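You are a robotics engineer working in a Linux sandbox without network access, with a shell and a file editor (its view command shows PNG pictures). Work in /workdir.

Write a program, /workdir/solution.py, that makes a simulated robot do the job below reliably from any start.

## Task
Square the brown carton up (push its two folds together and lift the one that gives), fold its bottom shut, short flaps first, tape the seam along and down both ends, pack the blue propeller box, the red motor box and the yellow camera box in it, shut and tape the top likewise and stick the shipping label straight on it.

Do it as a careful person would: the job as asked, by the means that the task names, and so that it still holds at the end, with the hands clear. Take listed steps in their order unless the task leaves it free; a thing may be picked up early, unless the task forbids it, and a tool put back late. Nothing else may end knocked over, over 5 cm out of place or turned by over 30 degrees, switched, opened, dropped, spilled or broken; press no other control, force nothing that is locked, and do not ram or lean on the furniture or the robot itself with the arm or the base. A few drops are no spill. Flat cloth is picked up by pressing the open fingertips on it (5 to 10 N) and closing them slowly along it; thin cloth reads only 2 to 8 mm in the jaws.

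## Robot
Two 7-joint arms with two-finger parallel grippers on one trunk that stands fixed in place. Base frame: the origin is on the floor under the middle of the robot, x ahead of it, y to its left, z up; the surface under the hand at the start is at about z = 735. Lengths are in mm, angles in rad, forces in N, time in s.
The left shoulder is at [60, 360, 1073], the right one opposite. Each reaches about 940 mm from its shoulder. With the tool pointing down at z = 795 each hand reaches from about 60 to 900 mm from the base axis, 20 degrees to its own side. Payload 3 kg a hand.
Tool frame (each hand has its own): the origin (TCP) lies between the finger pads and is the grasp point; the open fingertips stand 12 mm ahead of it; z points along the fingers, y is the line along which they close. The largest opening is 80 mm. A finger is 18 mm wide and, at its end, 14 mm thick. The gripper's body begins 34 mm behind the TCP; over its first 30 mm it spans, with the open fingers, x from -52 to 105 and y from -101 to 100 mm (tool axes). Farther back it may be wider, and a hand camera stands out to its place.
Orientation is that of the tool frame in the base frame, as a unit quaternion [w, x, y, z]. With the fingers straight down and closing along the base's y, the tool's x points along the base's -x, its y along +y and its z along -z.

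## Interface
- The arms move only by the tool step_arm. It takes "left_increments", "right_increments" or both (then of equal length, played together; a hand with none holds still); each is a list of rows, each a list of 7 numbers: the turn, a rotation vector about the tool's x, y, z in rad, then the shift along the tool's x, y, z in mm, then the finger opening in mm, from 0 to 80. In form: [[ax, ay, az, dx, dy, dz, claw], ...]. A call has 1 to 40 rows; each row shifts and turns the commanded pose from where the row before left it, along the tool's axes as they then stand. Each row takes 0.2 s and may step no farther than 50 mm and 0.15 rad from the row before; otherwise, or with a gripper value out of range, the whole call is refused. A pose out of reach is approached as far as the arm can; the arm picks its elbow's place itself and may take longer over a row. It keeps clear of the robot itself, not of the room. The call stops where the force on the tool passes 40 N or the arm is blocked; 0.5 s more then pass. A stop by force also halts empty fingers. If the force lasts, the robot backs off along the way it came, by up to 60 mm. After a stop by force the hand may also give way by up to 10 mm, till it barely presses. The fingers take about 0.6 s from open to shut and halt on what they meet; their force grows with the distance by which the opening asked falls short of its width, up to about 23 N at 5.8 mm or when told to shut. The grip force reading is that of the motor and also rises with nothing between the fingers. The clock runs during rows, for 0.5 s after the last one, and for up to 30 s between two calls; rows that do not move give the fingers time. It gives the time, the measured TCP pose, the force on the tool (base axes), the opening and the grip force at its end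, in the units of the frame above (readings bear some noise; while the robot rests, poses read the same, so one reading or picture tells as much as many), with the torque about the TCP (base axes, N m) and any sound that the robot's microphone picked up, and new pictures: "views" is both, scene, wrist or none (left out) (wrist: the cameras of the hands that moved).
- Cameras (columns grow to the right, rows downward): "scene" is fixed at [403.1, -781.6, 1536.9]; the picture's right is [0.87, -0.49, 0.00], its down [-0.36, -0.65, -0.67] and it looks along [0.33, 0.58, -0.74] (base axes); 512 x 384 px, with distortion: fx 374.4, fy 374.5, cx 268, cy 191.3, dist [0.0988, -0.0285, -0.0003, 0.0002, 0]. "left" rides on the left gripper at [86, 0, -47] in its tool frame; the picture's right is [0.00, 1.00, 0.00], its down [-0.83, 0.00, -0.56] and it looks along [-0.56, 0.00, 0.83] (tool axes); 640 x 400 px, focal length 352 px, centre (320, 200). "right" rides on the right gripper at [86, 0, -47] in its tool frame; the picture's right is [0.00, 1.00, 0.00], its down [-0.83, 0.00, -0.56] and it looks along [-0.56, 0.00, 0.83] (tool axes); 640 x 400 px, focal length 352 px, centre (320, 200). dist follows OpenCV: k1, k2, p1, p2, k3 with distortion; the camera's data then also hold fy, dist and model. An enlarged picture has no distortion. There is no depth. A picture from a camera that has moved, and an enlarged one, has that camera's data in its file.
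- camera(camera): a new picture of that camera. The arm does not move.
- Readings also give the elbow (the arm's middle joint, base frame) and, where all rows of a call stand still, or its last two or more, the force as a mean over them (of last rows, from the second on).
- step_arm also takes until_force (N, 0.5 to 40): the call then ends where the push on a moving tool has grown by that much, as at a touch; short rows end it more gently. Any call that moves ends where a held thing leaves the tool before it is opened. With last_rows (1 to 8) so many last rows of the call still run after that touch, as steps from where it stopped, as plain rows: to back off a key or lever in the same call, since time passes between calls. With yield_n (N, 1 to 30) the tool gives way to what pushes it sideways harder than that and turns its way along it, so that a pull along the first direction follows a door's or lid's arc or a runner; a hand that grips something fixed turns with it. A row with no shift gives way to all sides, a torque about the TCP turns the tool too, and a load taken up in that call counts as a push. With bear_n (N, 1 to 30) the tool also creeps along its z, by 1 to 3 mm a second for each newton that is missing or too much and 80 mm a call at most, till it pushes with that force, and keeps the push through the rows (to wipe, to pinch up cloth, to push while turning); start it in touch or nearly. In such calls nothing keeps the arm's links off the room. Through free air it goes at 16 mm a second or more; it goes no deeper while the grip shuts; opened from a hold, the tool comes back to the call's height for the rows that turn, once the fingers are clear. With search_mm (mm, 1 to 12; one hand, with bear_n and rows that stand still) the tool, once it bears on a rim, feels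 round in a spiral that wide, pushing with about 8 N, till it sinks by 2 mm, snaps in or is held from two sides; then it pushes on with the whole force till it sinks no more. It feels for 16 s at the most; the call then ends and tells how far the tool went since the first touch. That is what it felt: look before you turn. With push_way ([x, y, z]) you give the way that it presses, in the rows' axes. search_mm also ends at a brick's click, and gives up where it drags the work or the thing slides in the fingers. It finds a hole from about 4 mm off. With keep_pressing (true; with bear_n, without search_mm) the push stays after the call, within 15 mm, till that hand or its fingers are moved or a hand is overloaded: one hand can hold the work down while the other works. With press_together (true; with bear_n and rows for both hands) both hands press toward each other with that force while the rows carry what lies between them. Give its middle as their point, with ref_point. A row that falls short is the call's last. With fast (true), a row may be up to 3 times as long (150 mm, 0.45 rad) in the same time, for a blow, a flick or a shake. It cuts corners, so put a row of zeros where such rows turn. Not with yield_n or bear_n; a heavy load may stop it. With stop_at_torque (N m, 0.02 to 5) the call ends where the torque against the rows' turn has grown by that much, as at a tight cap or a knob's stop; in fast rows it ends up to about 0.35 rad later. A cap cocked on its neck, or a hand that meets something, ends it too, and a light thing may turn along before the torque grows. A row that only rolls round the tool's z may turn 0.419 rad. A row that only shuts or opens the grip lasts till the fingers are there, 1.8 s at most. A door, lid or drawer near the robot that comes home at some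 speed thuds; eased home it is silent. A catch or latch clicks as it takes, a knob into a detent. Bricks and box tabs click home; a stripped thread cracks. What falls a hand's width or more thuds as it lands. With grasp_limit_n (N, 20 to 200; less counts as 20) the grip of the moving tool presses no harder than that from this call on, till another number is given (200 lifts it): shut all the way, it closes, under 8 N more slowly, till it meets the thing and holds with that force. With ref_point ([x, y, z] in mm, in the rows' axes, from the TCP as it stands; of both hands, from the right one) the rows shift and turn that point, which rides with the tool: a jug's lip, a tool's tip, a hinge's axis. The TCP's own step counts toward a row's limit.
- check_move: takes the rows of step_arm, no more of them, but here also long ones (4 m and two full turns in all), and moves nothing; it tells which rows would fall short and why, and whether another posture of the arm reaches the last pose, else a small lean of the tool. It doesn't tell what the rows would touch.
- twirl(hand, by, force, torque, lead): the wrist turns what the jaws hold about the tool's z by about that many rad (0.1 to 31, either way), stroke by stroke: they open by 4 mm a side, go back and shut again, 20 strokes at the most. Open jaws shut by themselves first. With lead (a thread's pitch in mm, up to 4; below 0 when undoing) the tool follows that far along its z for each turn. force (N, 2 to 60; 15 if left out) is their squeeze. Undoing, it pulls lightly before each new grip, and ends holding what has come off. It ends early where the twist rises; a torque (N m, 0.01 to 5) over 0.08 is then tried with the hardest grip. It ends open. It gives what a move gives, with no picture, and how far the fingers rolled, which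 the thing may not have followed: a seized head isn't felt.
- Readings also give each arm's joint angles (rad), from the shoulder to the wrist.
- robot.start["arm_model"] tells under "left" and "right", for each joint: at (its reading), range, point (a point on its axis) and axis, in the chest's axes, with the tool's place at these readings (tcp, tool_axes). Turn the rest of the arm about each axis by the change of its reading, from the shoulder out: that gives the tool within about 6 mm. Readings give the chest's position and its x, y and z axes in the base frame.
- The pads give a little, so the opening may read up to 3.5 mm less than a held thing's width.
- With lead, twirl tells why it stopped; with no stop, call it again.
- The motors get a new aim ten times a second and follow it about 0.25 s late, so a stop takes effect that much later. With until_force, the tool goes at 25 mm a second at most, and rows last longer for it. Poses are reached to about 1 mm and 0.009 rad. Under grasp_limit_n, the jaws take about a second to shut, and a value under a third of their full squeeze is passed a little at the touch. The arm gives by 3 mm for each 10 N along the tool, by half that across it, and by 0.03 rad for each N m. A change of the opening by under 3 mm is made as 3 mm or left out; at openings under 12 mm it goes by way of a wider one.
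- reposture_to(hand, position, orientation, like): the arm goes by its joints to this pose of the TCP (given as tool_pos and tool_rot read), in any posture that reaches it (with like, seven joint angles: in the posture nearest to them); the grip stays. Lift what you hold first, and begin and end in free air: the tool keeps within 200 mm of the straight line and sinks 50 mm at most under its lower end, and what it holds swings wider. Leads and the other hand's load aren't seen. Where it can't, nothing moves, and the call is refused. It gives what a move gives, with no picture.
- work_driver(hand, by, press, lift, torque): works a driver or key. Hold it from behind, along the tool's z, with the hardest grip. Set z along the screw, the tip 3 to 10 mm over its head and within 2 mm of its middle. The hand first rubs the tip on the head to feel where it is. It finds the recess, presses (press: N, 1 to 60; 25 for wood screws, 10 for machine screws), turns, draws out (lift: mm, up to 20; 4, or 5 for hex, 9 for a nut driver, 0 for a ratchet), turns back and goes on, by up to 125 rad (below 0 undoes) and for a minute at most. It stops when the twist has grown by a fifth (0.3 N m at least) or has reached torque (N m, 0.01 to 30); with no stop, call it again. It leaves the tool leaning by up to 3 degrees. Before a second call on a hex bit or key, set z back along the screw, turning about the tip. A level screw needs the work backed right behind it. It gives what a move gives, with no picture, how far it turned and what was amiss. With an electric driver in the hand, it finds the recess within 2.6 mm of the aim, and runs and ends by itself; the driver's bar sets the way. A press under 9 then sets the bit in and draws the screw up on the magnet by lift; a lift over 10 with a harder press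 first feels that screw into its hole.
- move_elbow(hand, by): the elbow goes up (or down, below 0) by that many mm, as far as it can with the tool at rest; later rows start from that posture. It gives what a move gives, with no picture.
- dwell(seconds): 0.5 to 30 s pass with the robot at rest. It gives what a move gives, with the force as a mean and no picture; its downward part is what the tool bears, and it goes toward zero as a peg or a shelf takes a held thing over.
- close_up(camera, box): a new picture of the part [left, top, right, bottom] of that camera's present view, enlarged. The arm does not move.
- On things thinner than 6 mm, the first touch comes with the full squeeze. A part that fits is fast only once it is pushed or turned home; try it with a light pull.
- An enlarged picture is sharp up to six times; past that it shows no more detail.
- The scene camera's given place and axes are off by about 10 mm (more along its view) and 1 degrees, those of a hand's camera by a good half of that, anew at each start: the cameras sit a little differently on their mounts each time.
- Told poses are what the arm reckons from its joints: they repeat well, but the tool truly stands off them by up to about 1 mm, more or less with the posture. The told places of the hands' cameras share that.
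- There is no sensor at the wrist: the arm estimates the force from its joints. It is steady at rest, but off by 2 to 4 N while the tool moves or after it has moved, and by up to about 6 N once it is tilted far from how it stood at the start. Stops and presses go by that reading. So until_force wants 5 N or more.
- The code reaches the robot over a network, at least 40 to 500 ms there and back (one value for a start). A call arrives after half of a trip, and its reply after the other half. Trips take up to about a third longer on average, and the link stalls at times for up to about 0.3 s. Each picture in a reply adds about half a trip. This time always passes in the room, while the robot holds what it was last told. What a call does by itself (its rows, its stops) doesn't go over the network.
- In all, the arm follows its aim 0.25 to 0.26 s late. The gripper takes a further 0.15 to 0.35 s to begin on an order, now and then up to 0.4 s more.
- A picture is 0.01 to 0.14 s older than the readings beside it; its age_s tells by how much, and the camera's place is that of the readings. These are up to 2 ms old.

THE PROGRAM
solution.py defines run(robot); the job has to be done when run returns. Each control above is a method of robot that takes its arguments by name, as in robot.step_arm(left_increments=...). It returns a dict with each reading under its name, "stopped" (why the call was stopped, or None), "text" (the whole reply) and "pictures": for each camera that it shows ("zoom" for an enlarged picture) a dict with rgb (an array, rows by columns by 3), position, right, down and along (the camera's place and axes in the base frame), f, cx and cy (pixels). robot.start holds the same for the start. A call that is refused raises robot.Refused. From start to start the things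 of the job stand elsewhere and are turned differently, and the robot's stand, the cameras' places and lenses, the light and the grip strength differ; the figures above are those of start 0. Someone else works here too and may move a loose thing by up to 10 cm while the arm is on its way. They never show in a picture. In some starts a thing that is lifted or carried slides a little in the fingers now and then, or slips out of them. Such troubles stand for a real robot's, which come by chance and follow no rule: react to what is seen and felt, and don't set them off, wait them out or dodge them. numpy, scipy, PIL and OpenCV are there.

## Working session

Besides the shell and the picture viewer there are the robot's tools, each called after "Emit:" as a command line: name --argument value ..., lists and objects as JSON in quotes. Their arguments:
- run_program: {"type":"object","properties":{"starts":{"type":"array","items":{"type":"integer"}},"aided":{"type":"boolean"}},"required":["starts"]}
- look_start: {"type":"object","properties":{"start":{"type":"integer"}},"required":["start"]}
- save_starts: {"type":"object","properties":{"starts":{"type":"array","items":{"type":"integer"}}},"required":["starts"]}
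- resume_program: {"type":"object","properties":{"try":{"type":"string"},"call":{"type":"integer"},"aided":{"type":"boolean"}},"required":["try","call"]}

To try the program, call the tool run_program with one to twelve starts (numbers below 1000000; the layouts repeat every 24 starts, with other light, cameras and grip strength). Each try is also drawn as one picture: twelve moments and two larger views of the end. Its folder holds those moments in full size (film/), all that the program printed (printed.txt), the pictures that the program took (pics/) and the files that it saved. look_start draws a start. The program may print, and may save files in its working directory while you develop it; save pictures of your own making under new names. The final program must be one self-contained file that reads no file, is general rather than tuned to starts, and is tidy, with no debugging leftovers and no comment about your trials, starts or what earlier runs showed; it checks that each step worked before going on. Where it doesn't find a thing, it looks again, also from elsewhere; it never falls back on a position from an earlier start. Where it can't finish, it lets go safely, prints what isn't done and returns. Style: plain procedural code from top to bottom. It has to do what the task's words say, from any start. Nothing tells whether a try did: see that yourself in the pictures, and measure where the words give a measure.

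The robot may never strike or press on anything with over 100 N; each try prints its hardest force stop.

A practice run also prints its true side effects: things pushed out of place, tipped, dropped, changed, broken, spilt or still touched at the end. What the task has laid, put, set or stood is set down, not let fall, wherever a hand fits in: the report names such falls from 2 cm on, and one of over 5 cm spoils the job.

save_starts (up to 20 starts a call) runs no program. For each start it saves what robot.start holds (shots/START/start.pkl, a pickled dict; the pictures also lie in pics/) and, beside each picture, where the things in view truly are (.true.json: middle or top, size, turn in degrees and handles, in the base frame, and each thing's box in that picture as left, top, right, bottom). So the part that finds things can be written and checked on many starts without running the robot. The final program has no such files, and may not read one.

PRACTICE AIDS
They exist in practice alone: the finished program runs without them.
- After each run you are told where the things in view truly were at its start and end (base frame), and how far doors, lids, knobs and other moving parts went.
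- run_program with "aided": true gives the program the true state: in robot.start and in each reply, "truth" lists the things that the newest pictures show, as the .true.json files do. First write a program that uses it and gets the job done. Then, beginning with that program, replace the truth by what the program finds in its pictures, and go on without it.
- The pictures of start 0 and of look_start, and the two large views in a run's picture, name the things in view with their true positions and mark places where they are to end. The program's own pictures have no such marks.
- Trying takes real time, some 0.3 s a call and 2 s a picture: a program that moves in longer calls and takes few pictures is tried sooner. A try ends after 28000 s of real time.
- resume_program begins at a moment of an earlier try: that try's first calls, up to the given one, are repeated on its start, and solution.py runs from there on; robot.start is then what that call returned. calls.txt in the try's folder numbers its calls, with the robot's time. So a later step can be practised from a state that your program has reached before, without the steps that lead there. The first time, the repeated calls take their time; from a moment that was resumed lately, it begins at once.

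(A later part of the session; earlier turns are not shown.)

```bash
cd /workdir; cat build.sh last.sh; wc -l src/*; cat src/1core.py src/2see.py
```

```text
#!/bin/bash
# build.sh [devrun.py]: final = src/[1-9]*.py ; dev = final + dev.py + run override on stdin
cd /workdir; cat src/[1-9]*.py > solution.py
if [ "$1" = dev ]; then cat src/dev.py - >> solution.py; fi
python3 -m py_compile solution.py
#!/bin/bash
# last.sh cols scale glob
R=$(ls -d runs/*/ | tail -1); echo $R; cut -c1-${W:-190} $R/log.txt | tail -${N:-60}; tail -5 $R/printed.txt | cut -c1-300
python3 mont.py v/a.png ${1:-3} ${2:-0.8} $(ls $R/${3:-s[0-9]*}.png); date
  191 src/1core.py
   93 src/2see.py
  221 src/3find.py
  193 src/4boxes.py
  120 src/5carton.py
   82 src/dev.py
  900 total
"""Erect a carton, pack three boxes in it, tape it shut and label it.

Lengths are in mm and angles in degrees. A pose is (position, rotation matrix), and a waypoint
is a pose with an optional finger opening. A place on the table is (x, y, yaw).
"""
from types import SimpleNamespace

import cv2
import numpy as np
from scipy.optimize import least_squares
from scipy.spatial.transform import Rotation

X, Y, Z = np.eye(3)
HANDS = ('left', 'right')
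SHOULDER = {'left': np.array([60., 360., 1073.]), 'right': np.array([60., -360., 1073.])}
TABLE = 735.
SAFE = 1090.            # a fingertip at this height clears everything on the table

S = SimpleNamespace()   # the robot, its last readings and what is known of the scene


class Trouble(Exception):
    """A step did not work."""


# ---------------------------------------------------------------- geometry

def vec(*values):
    return np.array(values, float)


def unit(v):
    return np.asarray(v, float) / np.linalg.norm(v)


def sin(angle):
    return np.sin(np.radians(angle))


def cos(angle):
    return np.cos(np.radians(angle))


def wrap(angle, period=360):
    return (angle + period / 2) % period - period / 2


def bearing(v):
    return np.degrees(np.arctan2(v[1], v[0]))


def rot(axis, angle):
    return Rotation.from_rotvec(unit(axis) * np.radians(angle)).as_matrix()


def frame(z, x):
    """The tool's orientation with its fingers along z and its camera side toward x."""
    z = unit(z)
    x = unit(x - z * (x @ z))
    return np.column_stack([x, np.cross(z, x), z])


DOWN = frame(-Z, -X)


def pointing(azimuth, pitch, roll=0):
    """The hand points toward the azimuth and down by the pitch; unrolled, its camera is on top."""
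    return rot(Z, azimuth) @ rot(Y, pitch) @ rot(X, roll) @ frame(X, Z)


def axes(place, z=TABLE):
    """The origin, forward axis and left axis of a place."""
    return vec(place[0], place[1], z), rot(Z, place[2]) @ X, rot(Z, place[2]) @ Y


def shifted(waypoint, by):
    return (waypoint[0] + by, *waypoint[1:])


def touching(point, normal, R):
    """The waypoint at which the shut fingertips just touch a surface at this point."""
    corners = np.array([R @ vec(x, y, 12) for x in (-9, 9) for y in (-14, 14)])
    depth = corners @ normal
    return point - corners[depth < depth.min() + 1].mean(0), R, 0


# ---------------------------------------------------------------- motion

def pose(hand):
    w, x, y, z = S.now[hand + '_tool_rot']
    return vec(*S.now[hand + '_tool_pos']), Rotation.from_quat([x, y, z, w]).as_matrix()


def force(hand):
    return vec(*S.now[hand + '_contact_force'])


def width(hand):
    return S.now[hand + '_grip_width']


def heard(sound):
    return sound in S.sounds


def move(step=45, turn=8, **options):
    """Take the hands named in the options through their waypoints, side by side."""
    paths = {hand: options.pop(hand) for hand in HANDS if hand in options}
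    rows = {hand: [] for hand in paths}
    for i in range(max(map(len, paths.values()))):
        goals = {hand: path[min(i, len(path) - 1)] for hand, path in paths.items()}
        turns = {hand: Rotation.from_matrix(S.aim[hand][1].T @ goals[hand][1]).as_rotvec() for hand in paths}
        count = int(np.ceil(max(max(np.linalg.norm(goals[hand][0] - S.aim[hand][0]) / step,
                                    np.degrees(np.linalg.norm(turns[hand])) / turn, 1) for hand in paths)))
        for hand, goal in goals.items():
            p, R = S.aim[hand]
            if len(goal) > 2:
                S.claw[hand] = goal[2]
            for k in range(count):
                now = R @ Rotation.from_rotvec(turns[hand] * k / count).as_matrix()
                row = [*turns[hand] / count, *now.T @ (goal[0] - p) / count, S.claw[hand]]
                rows[hand].append([float(v) for v in row])
            S.aim[hand] = goal[:2]
    S.sounds = ''
    for i in range(0, max(map(len, rows.values())), 40):
        S.now = S.robot.step_arm(**{hand + '_increments': r[i:i + 40] for hand, r in rows.items()}, **options)
        S.sounds += ' '.join(line for line in S.now['text'].split('\n') if line.startswith('heard'))
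        if S.now['stopped'] or 'short' in S.now['text']:
            for hand in paths:
                S.aim[hand] = pose(hand)
            if 'until_force' in options and S.now['stopped']:
                return True
            raise Trouble('a move ended early: ' + (S.now['stopped'] or 'out of reach'))
    return False


def go(hand, *waypoints, **options):
    return move(**{hand: waypoints}, **options)


def grip(hand, opening, **options):
    """Set the fingers, give them time, and tell how wide they stand."""
    go(hand, *[(*S.aim[hand], opening)] * 3, **options)
    return width(hand)


def lean_and_spin(R):
    """Split an orientation into a lean from straight down and a spin about the vertical."""
    axis = np.cross(-Z, R[:, 2])
    lean = axis / max(np.linalg.norm(axis), 1e-9) * np.arccos(np.clip(-R[2, 2], -1, 1))
    return lean, bearing(Rotation.from_rotvec(-lean).as_matrix() @ R @ DOWN.T @ X)


def swing(hand, start, goal):
    """Waypoints from one pose to another that turn the wrist the way its last joint allows."""
    side = 1 if hand == 'left' else -1
    ends = []
    for p, R in (start[:2], goal[:2]):
        lean, spin = lean_and_spin(R)
        middle = bearing(p - 207 * R[:, 2] - SHOULDER[hand]) - 45 * side
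        ends.append(vec(*p, *lean, middle + wrap(spin - middle)))
    change = ends[1] - ends[0]
    count = int(max(abs(change[6]) / 24, np.linalg.norm(change[3:6]) / .4)) + 1
    steps = [ends[0] + change * k / count for k in range(1, count + 1)]
    return [(s[:3], Rotation.from_rotvec(s[3:6]).as_matrix() @ rot(Z, s[6]) @ DOWN, *goal[2:]) for s in steps]


def route(hand, goal, over):
    """Waypoints up to the height 'over', across and down to the goal."""
    p, R = S.aim[hand]
    up, across = (vec(*p[:2], max(p[2], over)), R), (vec(*goal[0][:2], max(goal[0][2], over)), *goal[1:])
    return [up, *swing(hand, up, across), goal]


def travel(over=SAFE, **goals):
    """Bring hands through free air to their goals."""
    routes = {hand: route(hand, goal, over) for hand, goal in goals.items()}
    longest = max(map(len, routes.values()))
    move(**{hand: r[:-1] + r[-2:-1] * (longest - len(r)) + r[-1:] for hand, r in routes.items()})
    for hand, goal in goals.items():
        if np.linalg.norm(pose(hand)[0] - goal[0]) > 3:
            S.aim[hand] = pose(hand)
            go(hand, goal)


def begin(robot):
    S.robot, S.now, S.sounds = robot, robot.start, ''
    S.aim = {hand: pose(hand) for hand in HANDS}
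    S.claw = {hand: 80 for hand in HANDS}
    S.mount = {hand: np.zeros(6) for hand in HANDS}


# ---------------------------------------------------------------- pictures

def photograph(hand):
    picture = S.robot.camera(camera=hand)['pictures'][hand]
    return dict(picture, hand=hand, opening=width(hand))


def camera(picture, mount=None):
    """The place and axes of the camera, corrected for how it sits on its mount."""
    mount = S.mount[picture['hand']] if mount is None else mount
    R = np.column_stack([picture['right'], picture['down'], picture['along']])
    return picture['position'] + R @ mount[:3], R @ Rotation.from_rotvec(np.radians(mount[3:])).as_matrix()


def project(picture, points):
    """Pixel columns and rows of points in the base frame."""
    p, R = camera(picture)
    q = (points - p) @ R
    return q[..., :2] / np.maximum(q[..., 2:], 1e-3) * picture['f'] + vec(picture['cx'] - .5, picture['cy'] - .5)


def on_plane(picture, pixels, z, mount=None):
    """The points at height z that these pixels show."""
    p, R = camera(picture, mount)
    flat = (pixels - vec(picture['cx'] - .5, picture['cy'] - .5)) / picture['f']
    rays = np.concatenate([flat, np.ones_like(flat[..., :1])], -1) @ R.T
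    return p + rays * ((z - p[2]) / rays[..., 2:])


def sample(image, pixels):
    """Values of an image between its pixels."""
    flat = pixels.reshape(-1, 2).astype(np.float32)
    padded = np.concatenate([flat, np.zeros((-len(flat) % 1000, 2), np.float32)]).reshape(-1, 1000, 2)
    values = cv2.remap(image, padded, None, cv2.INTER_LINEAR, borderMode=cv2.BORDER_REPLICATE)
    return values.reshape(-1, *image.shape[2:])[:len(flat)].reshape(*pixels.shape[:-1], *image.shape[2:])


def in_view(picture, pixels):
    """Which pixels lie in the picture and are not covered by the camera's own fingers."""
    u, v = pixels[..., 0], pixels[..., 1]
    rows, columns = picture['rgb'].shape[:2]
    aside = np.abs(u - picture['cx']) - 3.6 * picture['opening'] / 2
    finger = (v > 280) & (aside > -25) & (aside < 90 + (v - 280))
    return (u > 2) & (v > 2) & (u < columns - 3) & (v < rows - 3) & ~finger


def grid(xs, ys, z):
    return np.stack(np.broadcast_arrays(xs[:, None], ys[None, :], z), -1)


def calibrate(pictures):
    """Find how the cameras sit on their mounts: every view must put the table's grain in the same place."""
    size, half, search = 1.25, 14, 14
    floor = grid(np.arange(400, 1000, size), np.arange(-850, 550, size), TABLE)
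    maps = []
    for picture in pictures:
        pixels = project(picture, floor)
        grey = np.log(sample(cv2.GaussianBlur(picture['rgb'].astype(np.float32).mean(2), (0, 0), .7), pixels) + 20)
        seen = cv2.erode(in_view(picture, pixels).astype(np.uint8), np.ones((2 * half + 1,) * 2), borderValue=0)
        maps.append((cv2.GaussianBlur(grey, (0, 0), .8) - cv2.GaussianBlur(grey, (0, 0), 4), seen))
    pairs = []
    for i, j in zip(*np.triu_indices(len(pictures), 1)):
        (a, seen_a), (b, seen_b) = maps[i], maps[j]
        shared = seen_a & cv2.erode(seen_b, np.ones((2 * search + 1,) * 2), borderValue=0)
        corners = cv2.goodFeaturesToTrack(np.clip(a, -.03, .03), 250, .002, 12, mask=shared, blockSize=15)
        found = []
        for c, r in [] if corners is None else corners[:, 0].astype(int):
            reach = half + search
            match = cv2.matchTemplate(b[r - reach:r + reach + 1, c - reach:c + reach + 1],
                                      a[r - half:r + half + 1, c - half:c + half + 1], cv2.TM_CCOEFF_NORMED)
            m, n = np.unravel_index(match.argmax(), match.shape)
            if match.max() > .65 and 0 < min(m, n) and max(m, n) < 2 * search:
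                peak = [(v[0] - v[2]) / (2 * (v[0] - 2 * v[1] + v[2]) - 1e-9)
                        for v in (match[m - 1:m + 2, n], match[m, n - 1:n + 2])]
                found.append([floor[r, c], floor[r, c] + size * vec(m - search + peak[0], n - search + peak[1], 0)])
        if found:
            found = np.array(found)
            pairs.append([(pictures[k], project(pictures[k], found[:, end])) for end, k in enumerate((i, j))])

    def misfit(mounts):
        mount = dict(zip(HANDS, mounts.reshape(2, 6)))
        gaps = [np.subtract(*[on_plane(p, pixels, TABLE, mount[p['hand']])[:, :2] for p, pixels in pair])
                for pair in pairs]
        return np.linalg.norm(np.concatenate(gaps), axis=1), np.concatenate(gaps)

    mounts = np.zeros(12)
    for scale in (8, 5, 3, 2, 1.5, 1, 1, .7, .7):
        weights = 1 / (1 + (misfit(mounts)[0][:, None] / scale) ** 2)
        mounts = least_squares(lambda m: np.append(misfit(m)[1] * weights, m * np.tile([.2] * 3 + [2] * 3, 2)),
                               mounts, max_nfev=3).x
    S.mount = dict(zip(HANDS, mounts.reshape(2, 6)))
    return misfit(mounts)[0]
```

```bash
cd /workdir; cat src/3find.py src/4boxes.py
```

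```text
# ---------------------------------------------------------------- finding things

def shades(picture):
    return np.log(picture['rgb'].astype(np.float32) + 20)


def colour_mask(picture, colour):
    red, green, blue = cv2.split(cv2.GaussianBlur(shades(picture), (0, 0), 1))
    mask = {'blue': (blue - red > .2) & (blue - green > .08),
            'red': (red - green > .4) & (red - green > 2.2 * (green - blue)),
            'yellow': (green - blue > .5) & (green - blue > 2.6 * (red - green)),
            'tape': (red - blue > .8) & (red - green > .25) & (green - blue > red - green),
            'white': (red - blue < .16) & (blue > np.percentile(red, 90) - .3)}[colour]
    return mask.astype(np.uint8)


def blobs(picture, mask, z):
    """Outlines of a mask's patches, largest first, with their middles and areas at height z."""
    mask = cv2.morphologyEx(mask, cv2.MORPH_CLOSE, np.ones((5, 5)))
    found = []
    for contour in cv2.findContours(mask, cv2.RETR_EXTERNAL, cv2.CHAIN_APPROX_SIMPLE)[0]:
        hull = cv2.convexHull(contour)[:, 0]
        if cv2.contourArea(contour) > 60:
            points = on_plane(picture, hull.astype(float), z)[:, :2].astype(np.float32)
            found.append((hull, vec(*cv2.minAreaRect(points)[0]), cv2.contourArea(points)))
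    return sorted(found, key=lambda blob: -blob[2])


def filled(picture, hulls):
    image = np.zeros(picture['rgb'].shape[:2], np.float32)
    for hull in hulls:
        cv2.fillConvexPoly(image, hull, 1)
    return image


def loop(points):
    return [(vec(*a), vec(*b)) for a, b in zip(points, [*points[1:], points[0]])]


def rectangle(x0, x1, y0, y1, z):
    return loop([(x0, y0, z), (x1, y0, z), (x1, y1, z), (x0, y1, z)])


def cuboid(x0, x1, y0, y1, z0, z1):
    """The edges of a block; each names the outward normals of the faces that it bounds."""
    edges = rectangle(x0, x1, y0, y1, z1)
    normals = [-Y, X, Y, -X]
    for k, (a, b) in enumerate(rectangle(x0, x1, y0, y1, z0)):
        edges += [(a, b, normals[k]), (a, a + Z * (z1 - z0), normals[k], normals[k - 1])]
    return edges


def placed(places, points):
    """Points of a model at each of the places."""
    c, s = cos(places[:, 2:]), sin(places[:, 2:])
    x, y, z = points.T
    return np.stack(np.broadcast_arrays(places[:, :1] + c * x - s * y, places[:, 1:2] + s * x + c * y, z), -1)


def fit(picture, image, edges, guess, span, turn, contrast=.2):
    """The place near the guess where a model's edges best match an image's, and the share that match."""
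    starts = np.array([edge[0] for edge in edges])
    ends = np.array([edge[1] for edge in edges])
    lengths = np.linalg.norm(ends - starts, axis=1)
    counts = np.ceil(lengths * 110 / lengths.sum()).astype(int)
    which = np.repeat(np.arange(len(edges)), counts)
    along = np.concatenate([(np.arange(n) + .5) / n for n in counts])[:, None]
    points = starts[which] * (1 - along) + ends[which] * along
    ahead = points + (ends - starts)[which] / lengths[which, None]
    faces = np.array([[*edge[2:], Z, Z][:2] if len(edge) != 3 else [edge[2]] * 2 for edge in edges])[which]
    eye = camera(picture)[0]
    pixel = np.linalg.norm(placed(vec(*guess)[None], points)[0].mean(0) - eye) / picture['f']
    radius = np.linalg.norm(points[:, :2], axis=1).max()

    def rate(places, slopes):
        world = placed(places, points)
        pixels = project(picture, world)
        run = project(picture, placed(places, ahead)) - pixels
        run /= np.linalg.norm(run, axis=-1, keepdims=True) + 1e-9
        gx, gy = (sample(slope, pixels).reshape(*pixels.shape[:2], -1) for slope in slopes)
        across = np.sqrt(np.mean((gy * run[..., :1] - gx * run[..., 1:]) ** 2, -1))
        lengthwise = np.sqrt(np.mean((gx * run[..., :1] + gy * run[..., 1:]) ** 2, -1))
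        normals = [placed(places * Z, faces[:, k]) for k in (0, 1)]
        facing = np.maximum(*[((eye - world) * n).sum(-1) for n in normals]) > 0
        seen = facing & in_view(picture, pixels)
        match = (across / (across + contrast) - .6 * lengthwise / (lengthwise + contrast)) * seen
        return match.sum(1) / facing.sum(1), (match > .25).sum(1) / facing.sum(1)

    def lattice(reach, step):
        return np.arange(-np.ceil(reach / step), np.ceil(reach / step) + 1) * step

    step = max(span / 14, 2 * pixel)
    offsets = np.meshgrid(lattice(span, step), lattice(span, step), lattice(turn, np.degrees(1.5 * step / radius)))
    best = (guess + np.stack(offsets, -1).reshape(-1, 3))[:, None]
    around = np.stack(np.meshgrid(*[[0, -1, 1]] * 3), -1).reshape(-1, 3) * vec(1, 1, np.degrees(1 / radius))
    while step > pixel / 8:
        blur = max(.6 * step / pixel, 1)
        smooth = cv2.GaussianBlur(image, (0, 0), blur)
        slopes = [cv2.Sobel(smooth, -1, *order) * blur * .31 for order in ((1, 0), (0, 1))]
        if best.shape[1] == 1:
            scores = np.concatenate([rate(part, slopes)[0] for part in np.array_split(best[:, 0], len(best) // 2000 + 1)])
            best = best[np.argsort(-scores)[:40], 0]
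        step /= 2
        for _ in range(2):
            tries = best[:, None] + around * step
            scores = rate(tries.reshape(-1, 3), slopes)[0].reshape(len(best), -1)
            best = tries[np.arange(len(best)), scores.argmax(1)]
        best = best[np.argsort(-scores.max(1))[:max(len(best) // 2, 3)]]
    return best[0], rate(best[:1], slopes)[1][0]


def table_rim(picture, points):
    """How far the light falls across each of the rows of points, in the median."""
    pixels = project(picture, points)
    light = np.where(in_view(picture, pixels), sample(shades(picture)[..., 0], pixels), np.nan)
    return np.median(np.nan_to_num(light[:-8] - light[8:]), axis=1)


def find_table(from_above, from_front):
    """The x of the table's front edge and the y of its left end."""
    xs, ys = np.arange(from_above['position'][0], 350, -1.), np.arange(200, 600.)
    edge = xs[4 + table_rim(from_above, grid(xs, np.arange(-50, 280, 5.), TABLE)).argmax()]
    fall = table_rim(from_front, grid(np.arange(edge + 20, edge + 230, 5.), ys, TABLE).swapaxes(0, 1))
    return edge, ys[4 + np.argmax(fall > .7 * fall.max())]


BOXES = {'blue': (140, 40, 30), 'red': (85, 45, 35), 'yellow': (60, 45, 35)}


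def find_box(picture, colour):
    """The place of a box on the table and its length, width and height as it lies."""
    a, b, c = BOXES[colour]
    for hull, middle, area in blobs(picture, colour_mask(picture, colour), TABLE + c / 2):
        if middle[0] > S.edge - 20 and -330 < middle[1] < S.end + 10 and .6 * b * c < area < 4 * a * b:
            patch, results = filled(picture, [hull]), []
            for size in ((a, b, c), (a, c, b), (b, c, a)):
                edges = cuboid(-size[0] / 2, size[0] / 2, -size[1] / 2, size[1] / 2, TABLE, TABLE + size[2])
                place, share = fit(picture, np.dstack([shades(picture), patch]), edges, vec(*middle, 0), 14, 90)
                corners = project(picture, placed(place[None], np.array([edge[0] for edge in edges]))[0])
                model = filled(picture, [cv2.convexHull(corners.round().astype(np.int32))])
                results.append(((model * patch).sum() / np.maximum(model, patch).sum(), place, size))
                if results[0][0] > .88:
                    break
            overlap, place, size = max(results, key=lambda result: result[0] + .06 * (result[2][2] == c))
            S.q = [round(float(r[0]), 2) for r in results]
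            if overlap > .75:
                return place, size


HANDLE = cuboid(-152.5, -26, -27, -8, 749.5, 778.5)
HUB = loop([(34 + 36 * cos(a), 10.5 + 36 * sin(a), 790) for a in range(0, 360, 20)])


def find_gun(picture):
    """The place of the tape gun, from its red handle and hub."""
    parts = [blob for blob in blobs(picture, colour_mask(picture, 'red'), 780) if blob[1][1] < -300 and blob[2] > 1200][:2]
    if len(parts) == 2:
        lengths = [max(cv2.minAreaRect(on_plane(picture, p[0] * 1., 780)[:, :2].astype(np.float32))[1]) for p in parts]
        hub, handle = (parts[k][1] for k in np.argsort(lengths))
        yaw = bearing(hub - handle) - 12
        guess = vec(*hub - rot(Z, yaw)[:2, :2] @ vec(34, 10.5), yaw)
        place, share = fit(picture, filled(picture, [part[0] for part in parts]), HANDLE + HUB, guess, 20, 12)
        S.q = share
        if share > .45:
            return place


LABEL = rectangle(-57, 57, -38, 38, 810)


def find_label(picture):
    """The place of the label on its feeder; its forward axis points from the free end to the feeder."""
    for hull, middle, area in blobs(picture, colour_mask(picture, 'white'), 810):
        if S.edge + 80 < middle[0] < S.edge + 520 and -250 < middle[1] < S.end and 4000 < area < 13000:
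            place, share = fit(picture, shades(picture), LABEL, vec(*middle, 0), 25, 60, contrast=.4)
            S.q = share
            if share > .6:
                return place


# The flat carton, about the middle of its lower long wall: bottom flaps toward -x, left fold at +y.
FLAT = (loop([(-133, 117, 742.5), (133, 117, 742.5), (133, -48, 748.5), (137, -48, 749), (137, -287, 749),
              (-137, -287, 749), (-137, -48, 749), (-133, -48, 748.5)])
        + [(vec(s * 51, -48, 747), vec(s * 133, -48, 747)) for s in (-1, 1)])
# The squared carton on its side, in the same axes.
LYING = rectangle(-137, 137, -119, 119, 910)
# The carton on end, about its middle, its seam along x: bottom up with the long flaps open or shut.
STANDING = ([edge for s in (-1, 1) for edge in loop([(-118, s * 86.5, 1008), (118, s * 86.5, 1008),
                                                     (118, s * 86.5, 922), (-118, s * 86.5, 922)])[::2]]
            + [(vec(s * 122, -85, 920), vec(s * 122, 85, 920)) for s in (-1, 1)])
BOTTOM, TOP = 924, 840      # the height of the shut face when the bottom is up and when the top is up


def shut_edges(top):
    return cuboid(-123, 123, -88, 88, TABLE, top)


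def find_carton(picture, edges, guess, span=40, turn=12):
    place, share = fit(picture, shades(picture), edges, guess, span, turn)
    S.q = share
    if share > .45:
        return place


def viewpoint(target, distance, spin=0, lean=0):
    """The pose from which a hand's camera sees the target a little above the middle of its picture."""
    R = rot(Z, spin) @ rot(Y, -lean) @ DOWN
    return target - R @ (vec(86, 0, -47) + distance * vec(-.49, 0, .87)), R, 80


def seek(hand, what, finder, target, distance, spins=(0, -35, 35), here=False):
    """Look for a thing, from other sides and from higher up if need be."""
    views = [viewpoint(target, distance * far, spin) for far in (1, 1.3) for spin in spins]
    for view in [None] * here + views:
        if view is not None:
            travel(over=min(SAFE, max(view[0][2], S.clear)), **{hand: view})
        found = finder(photograph(hand))
        if found is not None:
            return found
    raise Trouble(what + ' was not found')

# ---------------------------------------------------------------- survey

REST = {'left': (vec(420, 300, SAFE), DOWN, 80), 'right': (vec(420, -480, SAFE), DOWN, 80)}
SEAM = -15              # the yaw of the standing carton's seam


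def rest(*hands):
    travel(**{hand: REST[hand] for hand in hands})


def survey():
    """Calibrate the cameras, find everything and choose where to work."""
    views = [((vec(400, 150, 1190), rot(Y, -8) @ DOWN), (vec(400, -430, 1190), rot(Y, -8) @ DOWN)),
             ((vec(620, 260, 1080), rot(Z, -90) @ DOWN), (vec(620, -440, 1080), rot(Z, 90) @ DOWN)),
             ((vec(620, 100, 1000), rot(Z, 45) @ DOWN), (vec(620, -340, 1000), rot(Z, -45) @ DOWN))]
    pictures = {hand: [] for hand in HANDS}
    for left, right in views:
        travel(over=0, left=left, right=right)
        for hand in HANDS:
            pictures[hand].append(photograph(hand))
    calibrate(pictures['left'] + pictures['right'])
    S.edge, S.end = find_table(pictures['left'][1], pictures['left'][0])
    S.clear = 900

    def first(hand, what, finder, y):
        for picture in pictures[hand]:
            found = finder(picture)
            if found is not None:
                return found
        return seek(hand, what, finder, vec(S.edge + 220, y, TABLE), 420)

    S.boxes = {colour: first('left', f'the {colour} box', lambda p: find_box(p, colour), 120) for colour in BOXES}
    S.label = first('left', 'the label', find_label, 120)
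    S.gun = first('right', 'the tape gun', find_gun, -560)
    S.carton = first('right', 'the carton', lambda p: find_carton(p, FLAT, vec(S.edge + 190, -170, 0), 150, 40), -250)
    roll = placed(S.gun[None], vec(35, 10, 0)[None])[0, 0]
    S.lying = vec(S.edge + 85, max(-135, roll[1] + 378), 0)
    S.standing = vec(max(S.edge + 112, 600), -130, SEAM)


# ---------------------------------------------------------------- handling the boxes

# How each box is held for packing: the hand's lean, and how far from the box's middle it grips.
HOLDS = {'blue': (10, 18), 'red': (10, -15), 'yellow': (20, 6)}


def hand_points(opening):
    """Points on the outside of the fingers, the gripper's body and its camera, in tool axes."""
    half = opening / 2
    points = [(x, s * y, z) for x in (-10, 10) for s in (-1, 1) for y, z in ((half, 12), (half + 14, 12), (half + 26, -8))]
    points += [(x, y, z) for x in (-19, 19) for y in np.linspace(-102, 102, 9) for z in (-34, -100)]
    points += [(x, y, z) for x in (-52, 80, 115) for y in (-17, 17) for z in (-45, -85)]
    return np.array(points + [(50 * cos(a), 50 * sin(a), z) for a in range(0, 360, 45) for z in (-112, -160, -200)])


def gap(points, solids):
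    """The least distance from points to solids, each a place, half a length, half a width and a top."""
    least = np.inf
    for place, length, breadth, top in solids:
        local = (points - vec(*place[:2], top)) @ rot(Z, place[2])
        outside = np.stack([np.abs(local[..., 0]) - length, np.abs(local[..., 1]) - breadth, local[..., 2]], -1)
        least = np.minimum(least, (np.linalg.norm(np.maximum(outside, 0), axis=-1) + np.minimum(outside.max(-1), 0)).min(-1))
    return least


def obstacles(but, packing):
    """What stands around a box: the feeder, the other boxes and, for packing, the open carton."""
    solids = [(vec(*placed(S.label[None], vec(14, 0, 0)[None])[0, 0, :2], S.label[2]), 73, 60, 812)]
    solids += [(place, size[0] / 2, size[1] / 2, TABLE + size[2]) for colour, (place, size) in S.boxes.items() if colour != but]
    return solids + [(S.standing, 125, 110, 870), (S.standing, 125, 140, 925)] * packing


def reach(hand, p, R):
    """How far the wrist is from the shoulder, measured level."""
    return np.linalg.norm((p - 207 * R[:, 2] - SHOULDER[hand])[:2])


def best_grasp(colour, place, size, packing):
    """The roomiest way for the left hand to take a box, or None: a waypoint, the yaw, tilt and offset of the hold."""
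    tilt, offset = HOLDS[colour]
    ways = [(tilt, offset)] if packing else [(t, o * (size[0] / 2 - 18)) for t in (0, 10, -10, 20, -20) for o in (0, -.7, .7)]
    solids, opening, options = obstacles(colour, packing), min(size[1] + 20, 80), []
    for yaw in (place[2], place[2] + 180):
        for tilt, offset in ways:
            for roll in (0, -6, 6, -12, 12):
                R = rot(Z, yaw) @ rot(X, roll) @ rot(Y, tilt) @ DOWN
                p = vec(*place[:2], TABLE + size[2] - 3) + rot(Z, yaw) @ X * offset
                room = gap(p + hand_points(opening) @ R.T, solids)
                far = reach('left', p, R)
                twist = wrap(yaw - bearing(p - SHOULDER['left']) + 45)
                if room > 4 and far < 775 and abs(twist) < 150:
                    cost = abs(roll) + (abs(tilt) + abs(offset)) / 4 * (not packing) + abs(twist) / 40
                    options.append((min(room, 20) - cost - max(far - 740, 0) / 3, (p, R, opening), (yaw, tilt, offset)))
    return max(options, key=lambda option: option[0])[1:] if options else None


def held_at(place, z, hold):
    """The pose that brings the held box level to a place, its top at height z."""
    _, tilt, offset = hold
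    return vec(*place[:2], z - 3) + rot(Z, place[2]) @ X * offset, rot(Z, place[2]) @ rot(Y, tilt) @ DOWN


def look_for_box(colour, here=False):
    target = vec(*S.boxes[colour][0][:2], TABLE)
    S.boxes[colour] = seek('left', f'the {colour} box', lambda p: find_box(p, colour), target, 330, here=here)


def take_box(colour, packing):
    """Pick a box up with the left hand and tell how it is held; None if there is no way to take it so."""
    for attempt in range(6):
        place, size = S.boxes[colour]
        grasp = best_grasp(colour, place, size, packing)
        if grasp is None:
            return None
        travel(over=S.clear, left=shifted(grasp[0], Z * 130))
        look_for_box(colour, here=True)
        if np.linalg.norm(S.boxes[colour][0][:2] - place[:2]) > 15:
            continue
        grasp = best_grasp(colour, *S.boxes[colour], packing)
        if grasp is None:
            return None
        travel(over=S.aim['left'][0][2], left=shifted(grasp[0], Z * 45))
        if not go('left', grasp[0], step=12, until_force=12) and holds(grip('left', 0), colour):
            go('left', shifted(S.aim['left'], Z * 30), step=15)
            if holds(width('left'), colour):
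                return grasp[1]
        let_go(colour)
    raise Trouble(f'the {colour} box could not be picked up')


def holds(opening, colour):
    return abs(opening + 1 - S.boxes[colour][1][1]) < 5


def let_go(colour):
    grip('left', min(S.boxes[colour][1][1] + 16, 80))
    go('left', shifted(S.aim['left'], Z * 90))


def outline(place, size):
    return placed(place[None], grid(np.linspace(-.5, .5, 7) * size[0], np.linspace(-.5, .5, 3) * size[1], TABLE).reshape(-1, 3))[0]


def out_of_the_way(colour, place, size):
    points = outline(place, size)
    return points[:, 1].min() > S.lying[1] + 215 and best_grasp(colour, place, size, True) is not None


def parking_spot(colour):
    place, size = S.boxes[colour]
    spots = []
    for x in np.arange(S.edge + 40, S.edge + 300, 15):
        for y in np.arange(S.lying[1] + 240, S.end - 30, 15):
            for yaw in (0, 90):
                points = outline(vec(x, y, yaw), size)
                room = min(gap(points, obstacles(colour, False)) - 40, points[:, 0].min() - S.edge - 12,
                           S.end - 12 - points[:, 1].max())
                if room > 0:
                    spots.append((min(room, 10) + min(y, 260) / 8 - np.linalg.norm(vec(x, y) - place[:2]) / 40, vec(x, y, yaw)))
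    for _, spot in sorted(spots, key=lambda s: -s[0]):
        if out_of_the_way(colour, spot, size):
            return spot
    raise Trouble(f'there is no room to put the {colour} box aside')


def put_aside(colour):
    """Move a box to where it is clear of the work and easy to take."""
    for attempt in range(4):
        if out_of_the_way(colour, *S.boxes[colour]):
            return
        hold = take_box(colour, False)
        if hold is None:
            raise Trouble(f'the {colour} box is out of reach')
        spot, size = parking_spot(colour), S.boxes[colour][1]
        spot[2] = -45 + wrap(spot[2] + 45, 180) if abs(hold[0]) > 0 else spot[2]
        goal = held_at(spot, TABLE + size[2], hold)
        try:
            travel(over=S.clear - 40, left=shifted(goal, Z * 20))
            go('left', shifted(goal, Z * .5), step=8, until_force=12)
            S.boxes[colour] = (spot, size)
        except Trouble:
            if holds(width('left'), colour):
                raise
        let_go(colour)
        look_for_box(colour, here=True)
    raise Trouble(f'the {colour} box could not be put aside')


def clear_the_table():
    rest('right')
    for colour in sorted(S.boxes, key=lambda c: -S.boxes[c][0][1]):
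        put_aside(colour)
```

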